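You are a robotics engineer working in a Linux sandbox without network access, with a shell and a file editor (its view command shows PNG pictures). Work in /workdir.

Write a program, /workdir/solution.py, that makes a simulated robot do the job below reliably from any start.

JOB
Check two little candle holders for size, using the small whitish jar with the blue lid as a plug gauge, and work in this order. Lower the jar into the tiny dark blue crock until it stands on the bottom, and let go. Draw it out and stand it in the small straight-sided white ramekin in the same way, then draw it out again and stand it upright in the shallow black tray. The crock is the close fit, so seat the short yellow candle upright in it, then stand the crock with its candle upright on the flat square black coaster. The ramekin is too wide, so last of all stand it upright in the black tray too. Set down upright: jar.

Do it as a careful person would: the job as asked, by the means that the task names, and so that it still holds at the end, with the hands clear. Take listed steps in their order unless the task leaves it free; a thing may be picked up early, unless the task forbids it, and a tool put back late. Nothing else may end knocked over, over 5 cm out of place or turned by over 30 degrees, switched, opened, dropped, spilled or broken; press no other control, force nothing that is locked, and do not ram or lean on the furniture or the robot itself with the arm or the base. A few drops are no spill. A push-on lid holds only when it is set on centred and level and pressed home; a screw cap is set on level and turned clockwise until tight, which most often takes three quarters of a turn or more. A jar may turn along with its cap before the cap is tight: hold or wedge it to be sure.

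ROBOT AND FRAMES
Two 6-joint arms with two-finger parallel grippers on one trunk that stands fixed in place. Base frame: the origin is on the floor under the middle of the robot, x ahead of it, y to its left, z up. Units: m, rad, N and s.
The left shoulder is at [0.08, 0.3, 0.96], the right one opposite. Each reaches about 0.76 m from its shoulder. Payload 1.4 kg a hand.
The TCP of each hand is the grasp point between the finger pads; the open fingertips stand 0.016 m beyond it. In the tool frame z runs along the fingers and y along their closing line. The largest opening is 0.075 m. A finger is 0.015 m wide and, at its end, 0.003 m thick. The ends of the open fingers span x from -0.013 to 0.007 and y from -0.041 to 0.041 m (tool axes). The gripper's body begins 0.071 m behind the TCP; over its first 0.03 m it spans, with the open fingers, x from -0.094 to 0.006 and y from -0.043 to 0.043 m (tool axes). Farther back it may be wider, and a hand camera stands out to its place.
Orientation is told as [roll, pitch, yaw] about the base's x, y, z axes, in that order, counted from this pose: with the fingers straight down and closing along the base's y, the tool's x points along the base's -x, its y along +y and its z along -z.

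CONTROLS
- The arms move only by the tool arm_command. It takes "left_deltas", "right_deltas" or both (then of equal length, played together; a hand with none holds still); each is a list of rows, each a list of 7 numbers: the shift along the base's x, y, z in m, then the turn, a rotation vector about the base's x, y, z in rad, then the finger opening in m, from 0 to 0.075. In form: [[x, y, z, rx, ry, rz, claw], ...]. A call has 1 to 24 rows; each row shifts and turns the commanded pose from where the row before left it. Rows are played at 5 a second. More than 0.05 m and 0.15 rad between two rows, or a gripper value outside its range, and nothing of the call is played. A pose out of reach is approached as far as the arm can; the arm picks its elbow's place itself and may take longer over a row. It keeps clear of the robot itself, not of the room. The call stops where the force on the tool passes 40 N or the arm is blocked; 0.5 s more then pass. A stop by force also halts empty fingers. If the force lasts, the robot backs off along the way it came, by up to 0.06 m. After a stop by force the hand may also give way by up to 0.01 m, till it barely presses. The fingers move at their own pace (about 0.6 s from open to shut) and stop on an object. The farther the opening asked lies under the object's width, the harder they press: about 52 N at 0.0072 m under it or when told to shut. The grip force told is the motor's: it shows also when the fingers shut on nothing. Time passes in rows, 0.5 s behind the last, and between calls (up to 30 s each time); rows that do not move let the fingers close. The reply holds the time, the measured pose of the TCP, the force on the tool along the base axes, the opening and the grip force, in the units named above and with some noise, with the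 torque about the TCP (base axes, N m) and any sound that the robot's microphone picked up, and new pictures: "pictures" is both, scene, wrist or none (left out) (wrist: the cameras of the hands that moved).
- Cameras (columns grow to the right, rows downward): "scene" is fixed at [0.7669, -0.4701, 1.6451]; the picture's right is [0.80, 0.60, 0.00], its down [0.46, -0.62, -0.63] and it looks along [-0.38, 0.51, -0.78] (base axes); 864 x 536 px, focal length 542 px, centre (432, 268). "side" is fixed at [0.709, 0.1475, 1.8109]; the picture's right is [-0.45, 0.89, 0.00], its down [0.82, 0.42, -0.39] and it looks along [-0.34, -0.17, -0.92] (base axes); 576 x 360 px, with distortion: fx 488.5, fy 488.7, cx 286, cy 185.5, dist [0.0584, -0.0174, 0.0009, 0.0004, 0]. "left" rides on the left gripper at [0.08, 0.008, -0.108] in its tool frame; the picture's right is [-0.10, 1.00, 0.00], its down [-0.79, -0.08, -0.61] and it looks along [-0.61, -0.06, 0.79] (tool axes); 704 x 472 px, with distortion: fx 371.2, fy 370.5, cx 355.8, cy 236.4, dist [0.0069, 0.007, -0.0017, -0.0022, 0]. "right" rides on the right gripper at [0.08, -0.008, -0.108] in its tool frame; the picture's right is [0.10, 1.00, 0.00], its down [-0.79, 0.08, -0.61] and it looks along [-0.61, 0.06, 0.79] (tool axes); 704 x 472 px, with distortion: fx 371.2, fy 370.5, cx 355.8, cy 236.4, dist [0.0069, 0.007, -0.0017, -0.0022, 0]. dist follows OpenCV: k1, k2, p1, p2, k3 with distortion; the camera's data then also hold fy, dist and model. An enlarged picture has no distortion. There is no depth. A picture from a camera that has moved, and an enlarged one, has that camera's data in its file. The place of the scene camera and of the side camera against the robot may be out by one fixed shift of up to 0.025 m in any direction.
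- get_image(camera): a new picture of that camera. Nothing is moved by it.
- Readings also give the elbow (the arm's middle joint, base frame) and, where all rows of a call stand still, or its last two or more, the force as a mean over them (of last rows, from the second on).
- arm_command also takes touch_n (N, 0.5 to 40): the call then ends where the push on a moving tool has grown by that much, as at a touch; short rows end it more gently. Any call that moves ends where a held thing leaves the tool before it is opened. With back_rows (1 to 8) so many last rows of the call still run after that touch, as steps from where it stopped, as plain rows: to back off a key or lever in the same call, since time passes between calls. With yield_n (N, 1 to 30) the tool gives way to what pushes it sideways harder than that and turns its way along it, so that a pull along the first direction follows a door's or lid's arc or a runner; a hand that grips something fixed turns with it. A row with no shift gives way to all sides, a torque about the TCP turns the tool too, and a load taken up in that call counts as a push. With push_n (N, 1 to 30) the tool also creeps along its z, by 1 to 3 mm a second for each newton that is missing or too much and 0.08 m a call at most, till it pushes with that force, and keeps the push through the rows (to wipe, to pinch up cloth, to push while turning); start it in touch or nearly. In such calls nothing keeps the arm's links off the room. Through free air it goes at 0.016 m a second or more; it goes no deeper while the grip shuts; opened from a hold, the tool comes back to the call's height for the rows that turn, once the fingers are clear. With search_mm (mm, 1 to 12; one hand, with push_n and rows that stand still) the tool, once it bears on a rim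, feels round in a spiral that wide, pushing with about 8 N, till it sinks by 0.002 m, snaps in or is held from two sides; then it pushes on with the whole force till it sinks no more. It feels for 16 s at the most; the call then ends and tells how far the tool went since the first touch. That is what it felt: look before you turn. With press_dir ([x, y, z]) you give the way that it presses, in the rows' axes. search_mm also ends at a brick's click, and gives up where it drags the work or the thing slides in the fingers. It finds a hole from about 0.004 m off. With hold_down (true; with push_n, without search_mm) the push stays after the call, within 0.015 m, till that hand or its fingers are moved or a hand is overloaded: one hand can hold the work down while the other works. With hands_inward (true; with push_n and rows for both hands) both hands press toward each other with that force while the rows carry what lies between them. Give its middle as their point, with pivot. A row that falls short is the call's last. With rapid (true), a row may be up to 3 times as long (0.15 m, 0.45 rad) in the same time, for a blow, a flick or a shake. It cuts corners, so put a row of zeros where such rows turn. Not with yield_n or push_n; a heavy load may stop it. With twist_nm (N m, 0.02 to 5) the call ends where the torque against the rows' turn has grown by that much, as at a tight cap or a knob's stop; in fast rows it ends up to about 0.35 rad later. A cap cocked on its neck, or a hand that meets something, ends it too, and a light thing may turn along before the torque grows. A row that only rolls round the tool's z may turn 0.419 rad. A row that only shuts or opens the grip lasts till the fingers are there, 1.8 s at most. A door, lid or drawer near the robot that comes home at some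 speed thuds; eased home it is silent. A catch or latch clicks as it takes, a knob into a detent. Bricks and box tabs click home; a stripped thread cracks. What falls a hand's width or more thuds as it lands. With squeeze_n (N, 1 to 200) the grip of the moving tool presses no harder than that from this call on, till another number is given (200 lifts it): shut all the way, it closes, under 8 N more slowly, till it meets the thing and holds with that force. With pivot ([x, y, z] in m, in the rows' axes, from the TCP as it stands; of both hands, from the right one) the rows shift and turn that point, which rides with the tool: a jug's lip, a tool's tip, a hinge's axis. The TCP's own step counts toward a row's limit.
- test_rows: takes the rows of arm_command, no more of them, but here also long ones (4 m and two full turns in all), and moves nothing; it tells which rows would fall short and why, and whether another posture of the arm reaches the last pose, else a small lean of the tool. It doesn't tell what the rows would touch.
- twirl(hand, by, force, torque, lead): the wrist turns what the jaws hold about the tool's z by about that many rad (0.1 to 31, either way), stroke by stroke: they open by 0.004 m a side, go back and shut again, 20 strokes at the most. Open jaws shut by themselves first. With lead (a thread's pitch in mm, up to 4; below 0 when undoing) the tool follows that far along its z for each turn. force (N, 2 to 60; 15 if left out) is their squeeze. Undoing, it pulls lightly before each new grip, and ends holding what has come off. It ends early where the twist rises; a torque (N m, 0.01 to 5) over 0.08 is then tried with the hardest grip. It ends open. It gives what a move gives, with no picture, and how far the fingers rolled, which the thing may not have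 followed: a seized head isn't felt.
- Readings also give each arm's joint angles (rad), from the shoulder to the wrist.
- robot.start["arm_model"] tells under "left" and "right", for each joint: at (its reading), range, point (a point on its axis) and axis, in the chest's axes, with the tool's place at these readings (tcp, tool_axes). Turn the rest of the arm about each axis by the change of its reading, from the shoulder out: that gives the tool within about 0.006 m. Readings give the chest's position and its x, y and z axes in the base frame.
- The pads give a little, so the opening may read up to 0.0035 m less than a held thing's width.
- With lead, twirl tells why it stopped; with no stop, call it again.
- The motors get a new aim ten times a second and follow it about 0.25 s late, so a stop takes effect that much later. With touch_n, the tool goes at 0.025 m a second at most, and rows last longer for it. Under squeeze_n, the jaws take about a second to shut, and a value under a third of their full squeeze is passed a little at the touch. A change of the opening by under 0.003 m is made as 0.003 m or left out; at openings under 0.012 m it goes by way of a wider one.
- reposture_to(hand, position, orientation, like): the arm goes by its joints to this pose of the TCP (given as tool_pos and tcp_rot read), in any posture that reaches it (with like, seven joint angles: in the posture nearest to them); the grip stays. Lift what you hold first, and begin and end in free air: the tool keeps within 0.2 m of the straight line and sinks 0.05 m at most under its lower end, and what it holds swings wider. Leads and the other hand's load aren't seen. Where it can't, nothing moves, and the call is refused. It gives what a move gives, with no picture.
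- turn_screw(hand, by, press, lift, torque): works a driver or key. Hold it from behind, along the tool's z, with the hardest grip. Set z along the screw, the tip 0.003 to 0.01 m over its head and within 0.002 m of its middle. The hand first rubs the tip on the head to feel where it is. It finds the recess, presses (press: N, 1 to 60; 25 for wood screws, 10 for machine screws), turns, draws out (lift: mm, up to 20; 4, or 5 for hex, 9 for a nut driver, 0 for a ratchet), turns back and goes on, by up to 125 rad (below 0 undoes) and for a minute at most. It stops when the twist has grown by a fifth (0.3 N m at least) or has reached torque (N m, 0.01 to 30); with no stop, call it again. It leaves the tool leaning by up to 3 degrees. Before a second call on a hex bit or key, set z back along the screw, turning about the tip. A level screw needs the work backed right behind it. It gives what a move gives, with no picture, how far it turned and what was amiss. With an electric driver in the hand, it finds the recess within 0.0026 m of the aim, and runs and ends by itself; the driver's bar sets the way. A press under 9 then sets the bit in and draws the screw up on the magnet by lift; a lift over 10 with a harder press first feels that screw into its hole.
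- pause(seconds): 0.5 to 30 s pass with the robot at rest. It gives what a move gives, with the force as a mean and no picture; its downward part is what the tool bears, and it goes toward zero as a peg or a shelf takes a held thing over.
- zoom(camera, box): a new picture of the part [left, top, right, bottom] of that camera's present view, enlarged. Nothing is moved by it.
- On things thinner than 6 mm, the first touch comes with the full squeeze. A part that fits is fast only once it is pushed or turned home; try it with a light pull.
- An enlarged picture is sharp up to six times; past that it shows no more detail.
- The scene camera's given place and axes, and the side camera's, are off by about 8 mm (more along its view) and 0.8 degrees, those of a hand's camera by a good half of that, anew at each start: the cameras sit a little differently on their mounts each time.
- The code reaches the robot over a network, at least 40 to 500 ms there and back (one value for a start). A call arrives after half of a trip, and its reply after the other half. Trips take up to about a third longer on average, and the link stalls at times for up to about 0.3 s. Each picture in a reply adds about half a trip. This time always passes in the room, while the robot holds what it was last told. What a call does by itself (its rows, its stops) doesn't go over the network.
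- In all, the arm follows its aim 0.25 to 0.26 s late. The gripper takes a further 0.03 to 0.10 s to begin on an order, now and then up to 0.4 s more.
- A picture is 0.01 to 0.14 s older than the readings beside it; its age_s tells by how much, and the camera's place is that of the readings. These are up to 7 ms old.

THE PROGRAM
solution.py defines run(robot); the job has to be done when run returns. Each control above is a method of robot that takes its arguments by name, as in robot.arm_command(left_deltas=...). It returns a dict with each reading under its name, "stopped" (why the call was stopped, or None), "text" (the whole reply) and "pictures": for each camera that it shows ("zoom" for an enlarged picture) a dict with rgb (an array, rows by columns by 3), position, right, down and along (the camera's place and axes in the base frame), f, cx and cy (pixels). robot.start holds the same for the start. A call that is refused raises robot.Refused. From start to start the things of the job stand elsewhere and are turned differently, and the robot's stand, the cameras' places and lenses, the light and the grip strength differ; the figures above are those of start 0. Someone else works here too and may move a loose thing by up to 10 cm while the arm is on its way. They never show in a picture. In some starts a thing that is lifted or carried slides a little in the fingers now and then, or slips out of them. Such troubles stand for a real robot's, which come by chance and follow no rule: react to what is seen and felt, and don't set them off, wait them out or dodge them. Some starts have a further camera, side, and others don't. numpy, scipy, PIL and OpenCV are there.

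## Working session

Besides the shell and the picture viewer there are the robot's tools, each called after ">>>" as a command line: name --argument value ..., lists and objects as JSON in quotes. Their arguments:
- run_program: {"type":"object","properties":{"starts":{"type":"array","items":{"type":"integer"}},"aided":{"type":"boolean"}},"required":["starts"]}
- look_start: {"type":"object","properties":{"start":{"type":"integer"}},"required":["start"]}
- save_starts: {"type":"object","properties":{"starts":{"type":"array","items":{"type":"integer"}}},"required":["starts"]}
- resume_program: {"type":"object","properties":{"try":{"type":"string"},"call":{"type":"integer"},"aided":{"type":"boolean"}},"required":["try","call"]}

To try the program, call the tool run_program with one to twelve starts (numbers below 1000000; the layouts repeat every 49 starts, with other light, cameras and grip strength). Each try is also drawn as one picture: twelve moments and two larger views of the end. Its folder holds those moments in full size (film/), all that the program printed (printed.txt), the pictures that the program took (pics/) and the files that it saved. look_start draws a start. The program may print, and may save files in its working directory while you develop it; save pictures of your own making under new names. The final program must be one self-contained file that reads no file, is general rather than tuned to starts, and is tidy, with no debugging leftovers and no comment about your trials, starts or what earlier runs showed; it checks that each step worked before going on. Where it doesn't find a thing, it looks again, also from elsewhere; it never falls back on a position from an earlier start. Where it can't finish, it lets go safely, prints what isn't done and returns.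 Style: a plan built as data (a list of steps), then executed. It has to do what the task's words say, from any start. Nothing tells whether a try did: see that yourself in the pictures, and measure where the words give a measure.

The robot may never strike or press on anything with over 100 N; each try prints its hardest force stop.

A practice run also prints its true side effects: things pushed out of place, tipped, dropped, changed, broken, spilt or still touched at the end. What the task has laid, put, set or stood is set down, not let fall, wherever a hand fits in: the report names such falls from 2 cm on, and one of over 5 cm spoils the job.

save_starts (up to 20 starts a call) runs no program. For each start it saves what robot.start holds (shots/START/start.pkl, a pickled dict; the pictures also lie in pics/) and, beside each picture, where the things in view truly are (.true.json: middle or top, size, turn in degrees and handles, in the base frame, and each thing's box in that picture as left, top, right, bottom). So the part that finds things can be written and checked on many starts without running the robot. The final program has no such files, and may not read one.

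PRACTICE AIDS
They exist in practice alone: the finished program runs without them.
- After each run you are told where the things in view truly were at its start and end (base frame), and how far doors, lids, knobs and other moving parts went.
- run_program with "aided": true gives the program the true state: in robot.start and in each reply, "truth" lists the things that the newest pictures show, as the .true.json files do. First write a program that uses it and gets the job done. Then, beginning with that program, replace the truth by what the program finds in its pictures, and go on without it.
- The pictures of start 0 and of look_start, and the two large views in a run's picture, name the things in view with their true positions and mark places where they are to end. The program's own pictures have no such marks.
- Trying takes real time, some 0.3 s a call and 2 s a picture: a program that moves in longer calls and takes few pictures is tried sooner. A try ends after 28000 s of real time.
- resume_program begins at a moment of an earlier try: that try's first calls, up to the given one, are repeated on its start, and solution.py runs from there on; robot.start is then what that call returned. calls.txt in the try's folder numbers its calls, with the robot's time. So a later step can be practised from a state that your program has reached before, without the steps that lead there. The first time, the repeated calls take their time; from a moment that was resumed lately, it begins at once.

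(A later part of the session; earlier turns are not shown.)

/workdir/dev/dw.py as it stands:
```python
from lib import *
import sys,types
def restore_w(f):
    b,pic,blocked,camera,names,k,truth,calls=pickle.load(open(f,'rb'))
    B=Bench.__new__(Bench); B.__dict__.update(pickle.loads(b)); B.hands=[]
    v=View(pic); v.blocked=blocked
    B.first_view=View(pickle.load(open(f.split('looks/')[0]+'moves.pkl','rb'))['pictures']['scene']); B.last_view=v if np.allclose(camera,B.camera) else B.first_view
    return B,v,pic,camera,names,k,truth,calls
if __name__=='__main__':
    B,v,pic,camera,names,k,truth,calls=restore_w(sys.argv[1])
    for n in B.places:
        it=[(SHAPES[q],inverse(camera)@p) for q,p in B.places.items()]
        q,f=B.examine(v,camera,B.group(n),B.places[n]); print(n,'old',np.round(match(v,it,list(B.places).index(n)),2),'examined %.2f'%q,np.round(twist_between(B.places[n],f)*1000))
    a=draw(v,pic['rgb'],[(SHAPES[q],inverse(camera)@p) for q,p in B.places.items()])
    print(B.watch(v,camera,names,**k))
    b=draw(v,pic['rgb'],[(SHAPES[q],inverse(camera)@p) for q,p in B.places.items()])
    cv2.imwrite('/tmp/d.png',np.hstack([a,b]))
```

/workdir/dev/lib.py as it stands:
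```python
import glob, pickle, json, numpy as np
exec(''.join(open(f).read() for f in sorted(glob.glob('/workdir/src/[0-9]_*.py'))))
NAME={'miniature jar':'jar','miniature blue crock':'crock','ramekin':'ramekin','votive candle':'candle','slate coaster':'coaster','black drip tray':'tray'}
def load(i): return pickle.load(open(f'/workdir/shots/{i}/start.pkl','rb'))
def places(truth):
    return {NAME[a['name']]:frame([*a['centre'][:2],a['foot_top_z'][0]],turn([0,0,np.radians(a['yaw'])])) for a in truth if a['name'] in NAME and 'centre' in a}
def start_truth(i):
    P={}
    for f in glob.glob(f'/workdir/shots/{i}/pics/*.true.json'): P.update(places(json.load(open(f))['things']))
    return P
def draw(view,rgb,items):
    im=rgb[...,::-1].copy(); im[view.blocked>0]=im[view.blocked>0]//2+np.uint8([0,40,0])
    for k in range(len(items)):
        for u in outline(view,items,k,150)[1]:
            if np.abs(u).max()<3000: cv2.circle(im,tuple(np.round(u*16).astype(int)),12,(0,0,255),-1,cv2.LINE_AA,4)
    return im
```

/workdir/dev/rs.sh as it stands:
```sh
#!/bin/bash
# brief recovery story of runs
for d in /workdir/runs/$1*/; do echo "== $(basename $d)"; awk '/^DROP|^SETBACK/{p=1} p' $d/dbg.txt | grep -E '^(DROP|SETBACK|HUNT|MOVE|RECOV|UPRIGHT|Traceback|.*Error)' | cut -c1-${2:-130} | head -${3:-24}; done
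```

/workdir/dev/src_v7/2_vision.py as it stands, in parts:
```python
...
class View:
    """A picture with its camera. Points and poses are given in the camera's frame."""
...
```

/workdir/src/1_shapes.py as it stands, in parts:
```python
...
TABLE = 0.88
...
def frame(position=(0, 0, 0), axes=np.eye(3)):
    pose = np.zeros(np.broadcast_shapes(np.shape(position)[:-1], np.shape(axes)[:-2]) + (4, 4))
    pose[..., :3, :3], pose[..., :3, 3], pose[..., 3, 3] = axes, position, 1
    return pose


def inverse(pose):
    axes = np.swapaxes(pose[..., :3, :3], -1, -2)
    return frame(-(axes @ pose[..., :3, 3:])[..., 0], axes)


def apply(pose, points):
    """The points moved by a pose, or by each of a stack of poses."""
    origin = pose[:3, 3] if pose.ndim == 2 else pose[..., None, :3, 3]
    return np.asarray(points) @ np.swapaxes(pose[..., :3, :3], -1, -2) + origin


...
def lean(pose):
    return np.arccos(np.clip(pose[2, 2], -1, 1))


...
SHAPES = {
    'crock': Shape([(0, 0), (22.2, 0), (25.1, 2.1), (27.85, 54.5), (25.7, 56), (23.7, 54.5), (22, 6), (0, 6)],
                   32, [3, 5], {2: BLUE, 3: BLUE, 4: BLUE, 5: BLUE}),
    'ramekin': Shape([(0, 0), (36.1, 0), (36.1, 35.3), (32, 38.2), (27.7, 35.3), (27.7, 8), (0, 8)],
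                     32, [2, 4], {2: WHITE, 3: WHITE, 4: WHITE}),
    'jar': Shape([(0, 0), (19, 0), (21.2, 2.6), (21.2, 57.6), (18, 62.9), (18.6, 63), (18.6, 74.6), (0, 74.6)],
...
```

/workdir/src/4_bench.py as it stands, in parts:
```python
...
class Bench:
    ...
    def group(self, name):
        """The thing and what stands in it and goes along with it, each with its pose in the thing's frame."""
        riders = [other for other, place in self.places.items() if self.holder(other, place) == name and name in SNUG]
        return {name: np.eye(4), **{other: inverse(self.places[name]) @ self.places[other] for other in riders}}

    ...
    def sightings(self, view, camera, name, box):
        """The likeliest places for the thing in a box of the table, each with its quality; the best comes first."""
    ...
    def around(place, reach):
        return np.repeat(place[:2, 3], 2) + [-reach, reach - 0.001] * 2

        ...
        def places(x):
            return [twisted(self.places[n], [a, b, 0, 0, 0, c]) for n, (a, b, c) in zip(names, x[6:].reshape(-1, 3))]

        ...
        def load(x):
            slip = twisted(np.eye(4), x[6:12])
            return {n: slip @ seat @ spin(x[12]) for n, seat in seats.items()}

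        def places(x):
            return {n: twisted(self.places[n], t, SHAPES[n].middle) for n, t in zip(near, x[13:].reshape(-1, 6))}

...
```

```bash
cd /workdir; dev/rs.sh 031_start62 150 50; dev/rs.sh 031_start66 150 60; dev/rs.sh 031_start68 150 40
```

```text
== 031_start62
DROP crock row 9 [609 -12 921]
SETBACK c210 the crock has slipped out of the fingers
HUNT c217 crock 0.46 [553 -11 911] [0.99 0.01 -0.13] true [576 5 906] 88
HUNT c219 candle 0.34 [744 820 906] [0.09 -0.03 1.00] true [564 6 904] 90
HUNT c224 crock 0.51 [553 -12 911] [0.99 0.01 -0.14] true [576 5 906] 88
HUNT c226 candle 0.34 [816 820 907] [0.06 0.07 -1.00] true [564 6 904] 90
HUNT c231 crock 0.48 [551 -28 913] [0.09 0.92 0.37] true [576 5 906] 88
HUNT c233 candle 0.33 [816 820 906] [0.06 0.07 -1.00] true [564 6 904] 90
HUNT c238 crock 0.26 [834 85 909] [0.03 -0.02 1.00] true [576 5 906] 88
HUNT c238 candle 0.00 true [564 6 904] 90
HUNT c241 crock 0.25 [741 92 909] [-0.03 0.03 1.00] true [576 5 906] 88
HUNT c241 candle 0.00 true [564 6 904] 90
HUNT c244 crock 0.28 [832 83 909] [0.00 -0.04 1.00] true [576 5 906] 88
HUNT c244 candle 0.00 true [564 6 904] 90
HUNT c248 crock 0.00 true [576 5 906] 88
HUNT c248 candle 0.00 true [564 6 904] 90
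HUNT c251 crock 0.47 [552 -12 910] [1.00 0.06 -0.08] true [576 5 906] 88
HUNT c251 candle 0.00 true [564 6 904] 90
HUNT c253 crock 0.00 true [576 5 906] 88
HUNT c253 candle 0.00 true [564 6 904] 90
MOVE right crock > coaster [0 0 0] tilt 55 effort 1.5 
HUNT c259 crock 0.51 [553 -13 913] [0.04 0.93 0.36] true [576 5 906] 88
HUNT c261 candle 0.29 [385 -60 912] [0.03 -0.65 0.76] true [564 6 904] 90
SETBACK c262 the crock is not where it should be
HUNT c267 crock 0.46 [551 -28 913] [0.09 0.92 0.37] true [576 5 906] 88
HUNT c269 candle 0.34 [815 820 906] [0.05 0.07 -1.00] true [564 6 904] 90
HUNT c274 crock 0.46 [550 -28 913] [0.09 0.92 0.38] true [576 5 906] 88
HUNT c276 candle 0.33 [815 821 907] [0.07 0.07 -0.99] true [564 6 904] 90
HUNT c281 crock 0.46 [551 -28 913] [0.09 0.92 0.38] true [576 5 906] 88
HUNT c283 candle 0.34 [816 820 906] [0.06 0.07 -1.00] true [564 6 904] 90
HUNT c288 crock 0.22 [749 71 910] [-0.06 -0.08 0.99] true [576 5 906] 88
HUNT c288 candle 0.00 true [564 6 904] 90
HUNT c291 crock 0.28 [835 88 910] [-0.01 -0.07 1.00] true [576 5 906] 88
HUNT c291 candle 0.00 true [564 6 904] 90
HUNT c293 crock 0.00 true [576 5 906] 88
HUNT c293 candle 0.00 true [564 6 904] 90
HUNT c297 crock 0.00 true [576 5 906] 88
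HUNT c297 candle 0.00 true [564 6 904] 90
HUNT c300 crock 0.47 [550 -28 913] [0.08 0.93 0.37] true [576 5 906] 88
HUNT c300 candle 0.00 true [564 6 904] 90
HUNT c302 candle 0.00 true [564 6 904] 90
MOVE right crock > None [475 100 880] tilt 140 effort 15.3 LYING
HUNT c308 candle 0.12 [499 -20 906] [-0.07 0.01 -1.00] true [564 6 904] 90
SETBACK c309 the crock is not where it should be
HUNT c314 crock 0.48 [550 -28 913] [0.09 0.92 0.38] true [576 5 906] 88
HUNT c316 candle 0.34 [815 820 906] [0.06 0.07 -1.00] true [564 6 904] 90
HUNT c321 crock 0.46 [551 -28 913] [0.08 0.92 0.37] true [576 5 906] 88
HUNT c323 candle 0.33 [816 820 906] [0.06 0.07 -1.00] true [564 6 904] 90
HUNT c328 crock 0.48 [550 -28 913] [0.09 0.92 0.37] true [576 5 906] 88
HUNT c330 candle 0.32 [816 820 907] [0.06 0.07 -1.00] true [564 6 904] 90
== 031_start66
DROP crock row 7 [626 -196 930]
SETBACK c198 the crock has slipped out of the fingers
HUNT c205 crock 0.56 [640 -176 916] [-0.41 -0.42 0.81] true [629 -177 908] 0
HUNT c207 candle 0.38 [734 747 905] [0.02 0.03 -1.00] true [627 -178 911] 0
HUNT c212 crock 0.48 [640 -173 915] [-0.19 -0.49 0.85] true [629 -177 908] 0
HUNT c214 candle 0.29 [725 750 905] [0.00 0.00 1.00] true [627 -178 911] 0
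HUNT c219 crock 0.51 [640 -173 915] [-0.18 -0.49 0.85] true [629 -177 908] 0
HUNT c221 candle 0.40 [734 746 906] [0.02 0.03 -1.00] true [627 -178 911] 0
HUNT c225 crock 0.00 true [629 -177 908] 0
HUNT c226 candle 0.27 [725 740 906] [-0.01 -0.05 1.00] true [627 -178 911] 0
HUNT c229 crock 0.22 [710 -7 911] [-0.14 0.01 0.99] true [629 -177 908] 0
HUNT c229 candle 0.00 true [627 -178 911] 0
HUNT c232 crock 0.51 [641 -176 916] [-0.41 -0.42 0.81] true [629 -177 908] 0
HUNT c233 candle 0.05 [757 -221 907] [0.10 0.04 -0.99] true [627 -178 911] 0
HUNT c237 candle 0.00 true [627 -178 911] 0
HUNT c240 candle 0.26 [805 716 906] [0.00 0.04 -1.00] true [627 -178 911] 0
HUNT c243 candle 0.04 [747 391 906] [-0.02 -0.05 1.00] true [627 -178 911] 0
UPRIGHT, again
MOVE right crock > None [475 -175 880] tilt -40 effort 5.8 
HUNT c249 crock 0.39 [640 -173 916] [-0.22 -0.51 0.84] true [629 -177 908] 0
HUNT c250 candle 0.00 true [627 -178 911] 0
SETBACK c251 the crock is not where it should be
HUNT c256 crock 0.54 [641 -176 916] [-0.41 -0.42 0.81] true [629 -177 908] 0
HUNT c259 candle 0.60 [640 -175 931] [-0.42 -0.41 0.81] true [627 -178 911] 0
MOVE right crock > None [650 -150 880] tilt 50 effort 2.2 
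HUNT c263 crock 0.50 [640 -177 916] [-0.40 -0.42 0.82] true [629 -177 908] 0
SETBACK c264 the crock is not where it should be
HUNT c269 crock 0.38 [640 -177 916] [-0.40 -0.42 0.82] true [629 -177 908] 0
HUNT c271 candle 0.59 [640 -175 931] [-0.43 -0.40 0.81] true [627 -178 911] 0
HUNT c276 crock 0.38 [641 -177 916] [-0.39 -0.42 0.82] true [629 -177 908] 0
HUNT c281 crock 0.37 [641 -177 916] [-0.39 -0.42 0.82] true [629 -177 908] 0
HUNT c286 crock 0.19 [724 30 909] [0.03 -0.01 1.00] true [629 -177 908] 0
HUNT c289 crock 0.27 [762 -9 909] [-0.05 0.04 1.00] true [629 -177 908] 0
HUNT c292 crock 0.39 [641 -177 916] [-0.40 -0.42 0.82] true [629 -177 908] 0
MOVE right crock > coaster [0 0 0] tilt 45 effort 1.1 
HUNT c298 crock 0.34 [649 -160 915] [-0.46 -0.74 0.49] true [629 -177 908] 0
HUNT c299 candle 0.68 [644 -169 912] [-0.41 -0.46 0.79] true [627 -178 911] 0
MOVE right crock > coaster [0 0 0] tilt 55 effort 1.9 
HUNT c303 crock 0.18 [640 -182 917] [0.27 0.85 -0.46] true [629 -177 908] 0
HUNT c304 candle 0.02 [754 -131 905] [-0.00 0.03 -1.00] true [627 -178 911] 0
SETBACK c305 the crock is not where it should be
HUNT c310 crock 0.40 [640 -173 916] [-0.20 -0.50 0.84] true [629 -177 908] 0
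HUNT c312 candle 0.69 [644 -169 912] [-0.42 -0.46 0.79] true [627 -178 911] 0
HUNT c317 crock 0.54 [641 -175 915] [-0.38 -0.33 0.86] true [629 -177 908] 0
MOVE right crock > None [650 -150 880] tilt 50 effort 3.1 
HUNT c321 crock 0.55 [644 -171 916] [-0.42 -0.46 0.79] true [629 -177 908] 0
SETBACK c322 the crock is not where it should be
HUNT c327 crock 0.49 [641 -174 915] [-0.36 -0.36 0.86] true [629 -177 908] 0
HUNT c329 candle 0.74 [639 -176 929] [-0.35 -0.38 0.86] true [627 -178 911] 0
MOVE right crock > None [575 -175 880] tilt 30 effort 1.6 
SETBACK c333 the crock is not where it should be
HUNT c338 crock 0.49 [634 -180 910] [0.07 0.03 1.00] true [629 -177 908] 0
HUNT c339 candle 0.92 [633 -181 911] [0.00 -0.00 1.00] true [627 -178 911] 0
MOVE right crock > coaster [0 0 0] tilt 55 effort 1.9 
HUNT c343 crock 0.76 [634 -180 908] [0.01 -0.00 1.00] true [629 -177 908] 0
MOVE right crock > coaster [0 0 0] tilt 45 effort 1.2 
HUNT c347 crock 0.00 true [629 -177 908] 0
HUNT c348 candle 0.16 [628 -182 910] [0.00 -0.00 1.00] true [627 -178 911] 0
DROP crock row 12 [588 -263 921]
SETBACK c363 the crock has slipped out of the fingers
== 031_start68
DROP jar row 11 [521 56 986]
SETBACK c125 the jar has slipped out of the fingers
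HUNT c131 jar 0.93 [551 51 902] [0.64 0.76 -0.02] true [580 56 901] 90
MOVE left candle > None [525 -100 880] tilt 50 effort 1.0 
SETBACK c143 the candle is not where it should be
HUNT c149 candle 0.81 [533 -20 905] [0.03 -0.00 1.00] true [561 -15 905] 0
HUNT c150 jar 0.93 [551 51 902] [0.64 0.76 -0.02] true [580 56 901] 90
MOVE left candle > None [550 -100 880] tilt 55 effort 1.8 
SETBACK c157 the candle is not where it should be
HUNT c163 candle 0.72 [532 -20 905] [0.03 -0.00 1.00] true [561 -15 905] 0
HUNT c164 jar 0.94 [551 51 902] [0.64 0.76 -0.02] true [580 56 901] 90
MOVE left candle > None [475 175 880] tilt 40 effort 2.2 
MOVE left candle > None [550 -100 880] tilt 55 effort 1.6 
SETBACK c177 the candle is not where it should be
HUNT c183 candle 0.61 [533 -20 905] [0.03 -0.00 1.00] true [561 -15 905] 0
HUNT c184 jar 0.93 [551 51 902] [0.64 0.76 -0.02] true [580 56 901] 90
MOVE left crock > None [475 175 880] tilt 30 effort 0.6 
MOVE right jar > None [475 -150 880] tilt 130 effort 32.0 LYING
MOVE right candle > None [525 -100 880] tilt 40 effort 0.8 
HUNT c277 candle 0.95 [528 -102 905] [0.02 0.00 1.00] true [556 -97 905] 0
HUNT c278 jar 0.95 [551 51 902] [0.64 0.76 -0.02] true [580 56 901] 90
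MOVE right jar > None [525 -25 880] tilt 140 effort 26.1 LYING
MOVE left jar > None [475 100 880] tilt -40 effort 9.6 
HUNT c362 candle 0.94 [528 -102 905] [0.02 0.00 1.00] true [556 -97 905] 0
HUNT c363 jar 0.91 [468 98 918] [0.02 -0.01 1.00] true [498 104 917] 0
MOVE left jar > ramekin [0 0 0] tilt 55 effort 4.0 
RECOVERED
```

```bash
cd /workdir; for n in 63 64 65 67 69 70 71 72 73; do dev/rs.sh 031_start$n 120 100 | grep -v 'slipped\|UPRIGHT' | tail -8; done
```

```text
== 031_start63
DROP jar row 10 [560 -18 960]
HUNT c87 jar 0.97 [508 -51 902] [-0.89 -0.46 0.02] true [515 -54 901] 90
MOVE right jar > None [500 -75 880] tilt -40 effort 2.8 
HUNT c126 jar 0.92 [503 -71 918] [0.01 -0.01 1.00] true [510 -74 917] 0
MOVE left jar > ramekin [0 0 0] tilt 40 effort 0.2 
MOVE left jar > ramekin [0 0 0] tilt 40 effort 0.2 
RECOVERED
MOVE left jar > tray [45 -12 0] tilt 25 effort 0.7 
DROP jar row 9 [474 352 926]
HUNT c224 jar 0.83 [472 351 921] [-0.01 -0.00 1.00] true [473 358 921] 0
MOVE left jar > tray [45 -12 0] tilt 30 effort 0.5 
DROP jar row 13 [468 350 938]
HUNT c261 jar 0.80 [465 351 921] [-0.00 -0.00 1.00] true [467 358 921] 0
MOVE left jar > tray [-45 -12 0] tilt 35 effort 0.8 
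RECOVERED
DROP candle row 7 [493 -173 928]
HUNT c257 candle 0.89 [508 -178 905] [0.01 0.00 1.00] true [502 -196 905] 0
MOVE right candle > crock [0 0 0] tilt 45 effort 1.0 
DROP candle row 14 [484 -125 974]
HUNT c279 candle 0.95 [494 -134 905] [0.01 -0.01 1.00] true [488 -152 905] 0
MOVE right candle > crock [0 0 0] tilt 35 effort 1.7 
MOVE right candle > crock [0 0 0] tilt 45 effort 0.6 
RECOVERED
HUNT c252 candle 0.94 [450 -104 905] [-0.00 0.01 1.00] true [458 -90 905] 0
MOVE right candle > crock [0 0 0] tilt 35 effort 0.9 
DROP candle row 7 [436 -115 958]
HUNT c280 candle 0.93 [416 -133 905] [-0.00 0.02 1.00] true [425 -119 905] 0
MOVE right candle > crock [0 0 0] tilt 25 effort 0.1 
MOVE left candle > crock [0 0 0] tilt 45 effort 1.9 
MOVE left candle > crock [0 0 0] tilt 45 effort 0.6 
RECOVERED
DROP jar row 4 [535 -5 930]
HUNT c35 jar 0.94 [509 69 901] [-0.10 1.00 0.01] true [501 67 901] 90
MOVE left jar > None [525 75 880] tilt -50 effort 4.4 
MOVE left jar > None [500 -50 880] tilt -50 effort 4.7 
HUNT c83 jar 0.87 [500 -48 917] [0.00 0.00 1.00] true [490 -50 917] 0
MOVE right jar > crock [0 0 0] tilt 55 effort 1.1 
HUNT c88 jar 0.54 [496 -37 914] [0.80 0.35 -0.49] true [490 -50 917] 0
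RECOVERED
MOVE left jar > ramekin [0 0 0] tilt 40 effort 1.2 
DROP jar row 7 [543 22 965]
HUNT c205 jar 0.91 [489 31 901] [-0.82 0.57 0.00] true [491 58 901] 90
MOVE right candle > None [425 -100 880] tilt 45 effort 1.9 
MOVE left jar > None [425 0 880] tilt -50 effort 9.9 
HUNT c291 jar 0.90 [419 -6 917] [0.00 0.00 1.00] true [422 21 917] 0
MOVE left jar > ramekin [0 0 0] tilt 50 effort 0.8 
RECOVERED
DROP candle row 7 [494 -82 932]
HUNT c264 candle 0.93 [491 -80 905] [0.00 -0.01 1.00] true [511 -87 905] 0
MOVE right candle > crock [0 0 0] tilt 45 effort 0.7 
HUNT c268 candle 0.49 [491 -80 905] [0.00 0.02 -1.00] true [511 -87 905] 0
DROP candle row 14 [504 -114 969]
HUNT c296 candle 0.92 [488 -115 905] [0.00 -0.01 1.00] true [507 -122 905] 0
MOVE right candle > crock [0 0 0] tilt 55 effort 1.2 
RECOVERED
MOVE left candle > crock [0 0 0] tilt 45 effort 0.5 
DROP candle row 15 [536 89 972]
HUNT c261 candle 0.89 [535 78 905] [0.00 0.02 1.00] true [551 98 905] 0
MOVE left candle > crock [0 0 0] tilt 50 effort 0.8 
DROP candle row 10 [501 67 943]
HUNT c293 candle 0.86 [500 69 905] [0.00 0.02 1.00] true [516 90 905] 0
MOVE left candle > crock [0 0 0] tilt 55 effort 1.7 
RECOVERED
MOVE left ramekin > None [500 100 880] tilt 40 effort 0.6 
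MOVE left jar > None [475 25 880] tilt -40 effort 7.7 
SETBACK c161 the left hand has no room to work with the jar there
HUNT c167 jar 0.94 [637 3 901] [-0.43 0.90 0.00] true [606 -1 901] 90
MOVE left jar > None [475 25 880] tilt -40 effort 7.7 
HUNT c214 jar 0.89 [472 16 918] [-0.01 -0.01 1.00] true [442 16 917] 0
MOVE left jar > ramekin [0 0 0] tilt 40 effort 0.4 
RECOVERED
```

```bash
cd /workdir; ls runs/031_start66/looks | grep '^z' | grep jpg | head -5; ls runs/031_start62/looks | grep '^z' | grep jpg | head -5; grep -m3 -A0 '^W.* c20[0-9]' runs/031_start66/dbg.txt | cut -c1-220; grep -m3 '^W.* c2[12][0-9]' runs/031_start62/dbg.txt | cut -c1-220; cat > dev/dz.py <<'E'
from dw import *
def zoom_case(run,w,z,n):
    B,v,pic,camera,names,k,truth,calls=restore_w('/workdir/runs/%s/looks/w%03d.pkl'%(run,w)); z=pickle.load(open('/workdir/runs/%s/looks/z%03d.pkl'%(run,z),'rb')); zv=View(z,enlarged=True)
    ray=B.camera[:3,:3]@np.r_[(zv.size/2-zv.centre)/zv.focal,1]; lead=frame(B.camera[:3,3]+ray*(TABLE+0.025-B.camera[2,3])/ray[2])
    return B,zv,z,lead,truth
if __name__=='__main__':
    run,w,z,n=sys.argv[1],int(sys.argv[2]),int(sys.argv[3]),sys.argv[4]
    B,zv,zp,lead,truth=zoom_case(run,w,z,n); print('group',list(B.group(n)),{q:(np.round(apply(p,SHAPES[q].middle)*1000),round(np.degrees(lean(p)))) for q,p in B.places.items()})
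    s=B.sightings(zv,B.camera,n,B.around(lead,0.12)); ims=[]
    for q,p in s[:8]: print('%.2f'%q,np.round(apply(p,SHAPES[n].middle)*1000),np.round(p[:3,2],2))
    for q,p in s[:2]:
        ims.append(draw(zv,zp['rgb'],[(SHAPES[m],inverse(B.camera)@p@seat) for m,seat in B.group(n).items()]))
    cv2.imwrite(sys.argv[5],np.hstack(ims))
E
```

```text
z204.jpg
z205.jpg
z206.jpg
z207.jpg
z211.jpg
z216.jpg
z217.jpg
z218.jpg
z219.jpg
z223.jpg
W14 c207 unseen ['crock', 'candle'] moved [] maperr ram[7 -1] tra[6 -2] coa[7 -3] jar[6 -2] cro[-3 -18] can[-6 -18] crock axis[-0.00 -0.00 1.00] truetilt 0 candle axis[-0.00 0.00 1.00] truetilt 0
W14 c219 unseen ['crock', 'candle'] moved [] maperr ram[-20 -11] tra[-22 -15] coa[-20 -12] jar[-26 -12] cro[32 -18] can[44 -18] crock axis[0.00 0.00 1.00] truetilt 88 candle axis[0.00 -0.00 1.00] truetilt 90
W15 c226 unseen ['crock', 'candle'] moved [] maperr ram[-20 -11] tra[-22 -15] coa[-20 -12] jar[-26 -12] cro[32 -18] can[44 -18] crock axis[0.00 0.00 1.00] truetilt 88 candle axis[0.00 -0.00 1.00] truetilt 90
```

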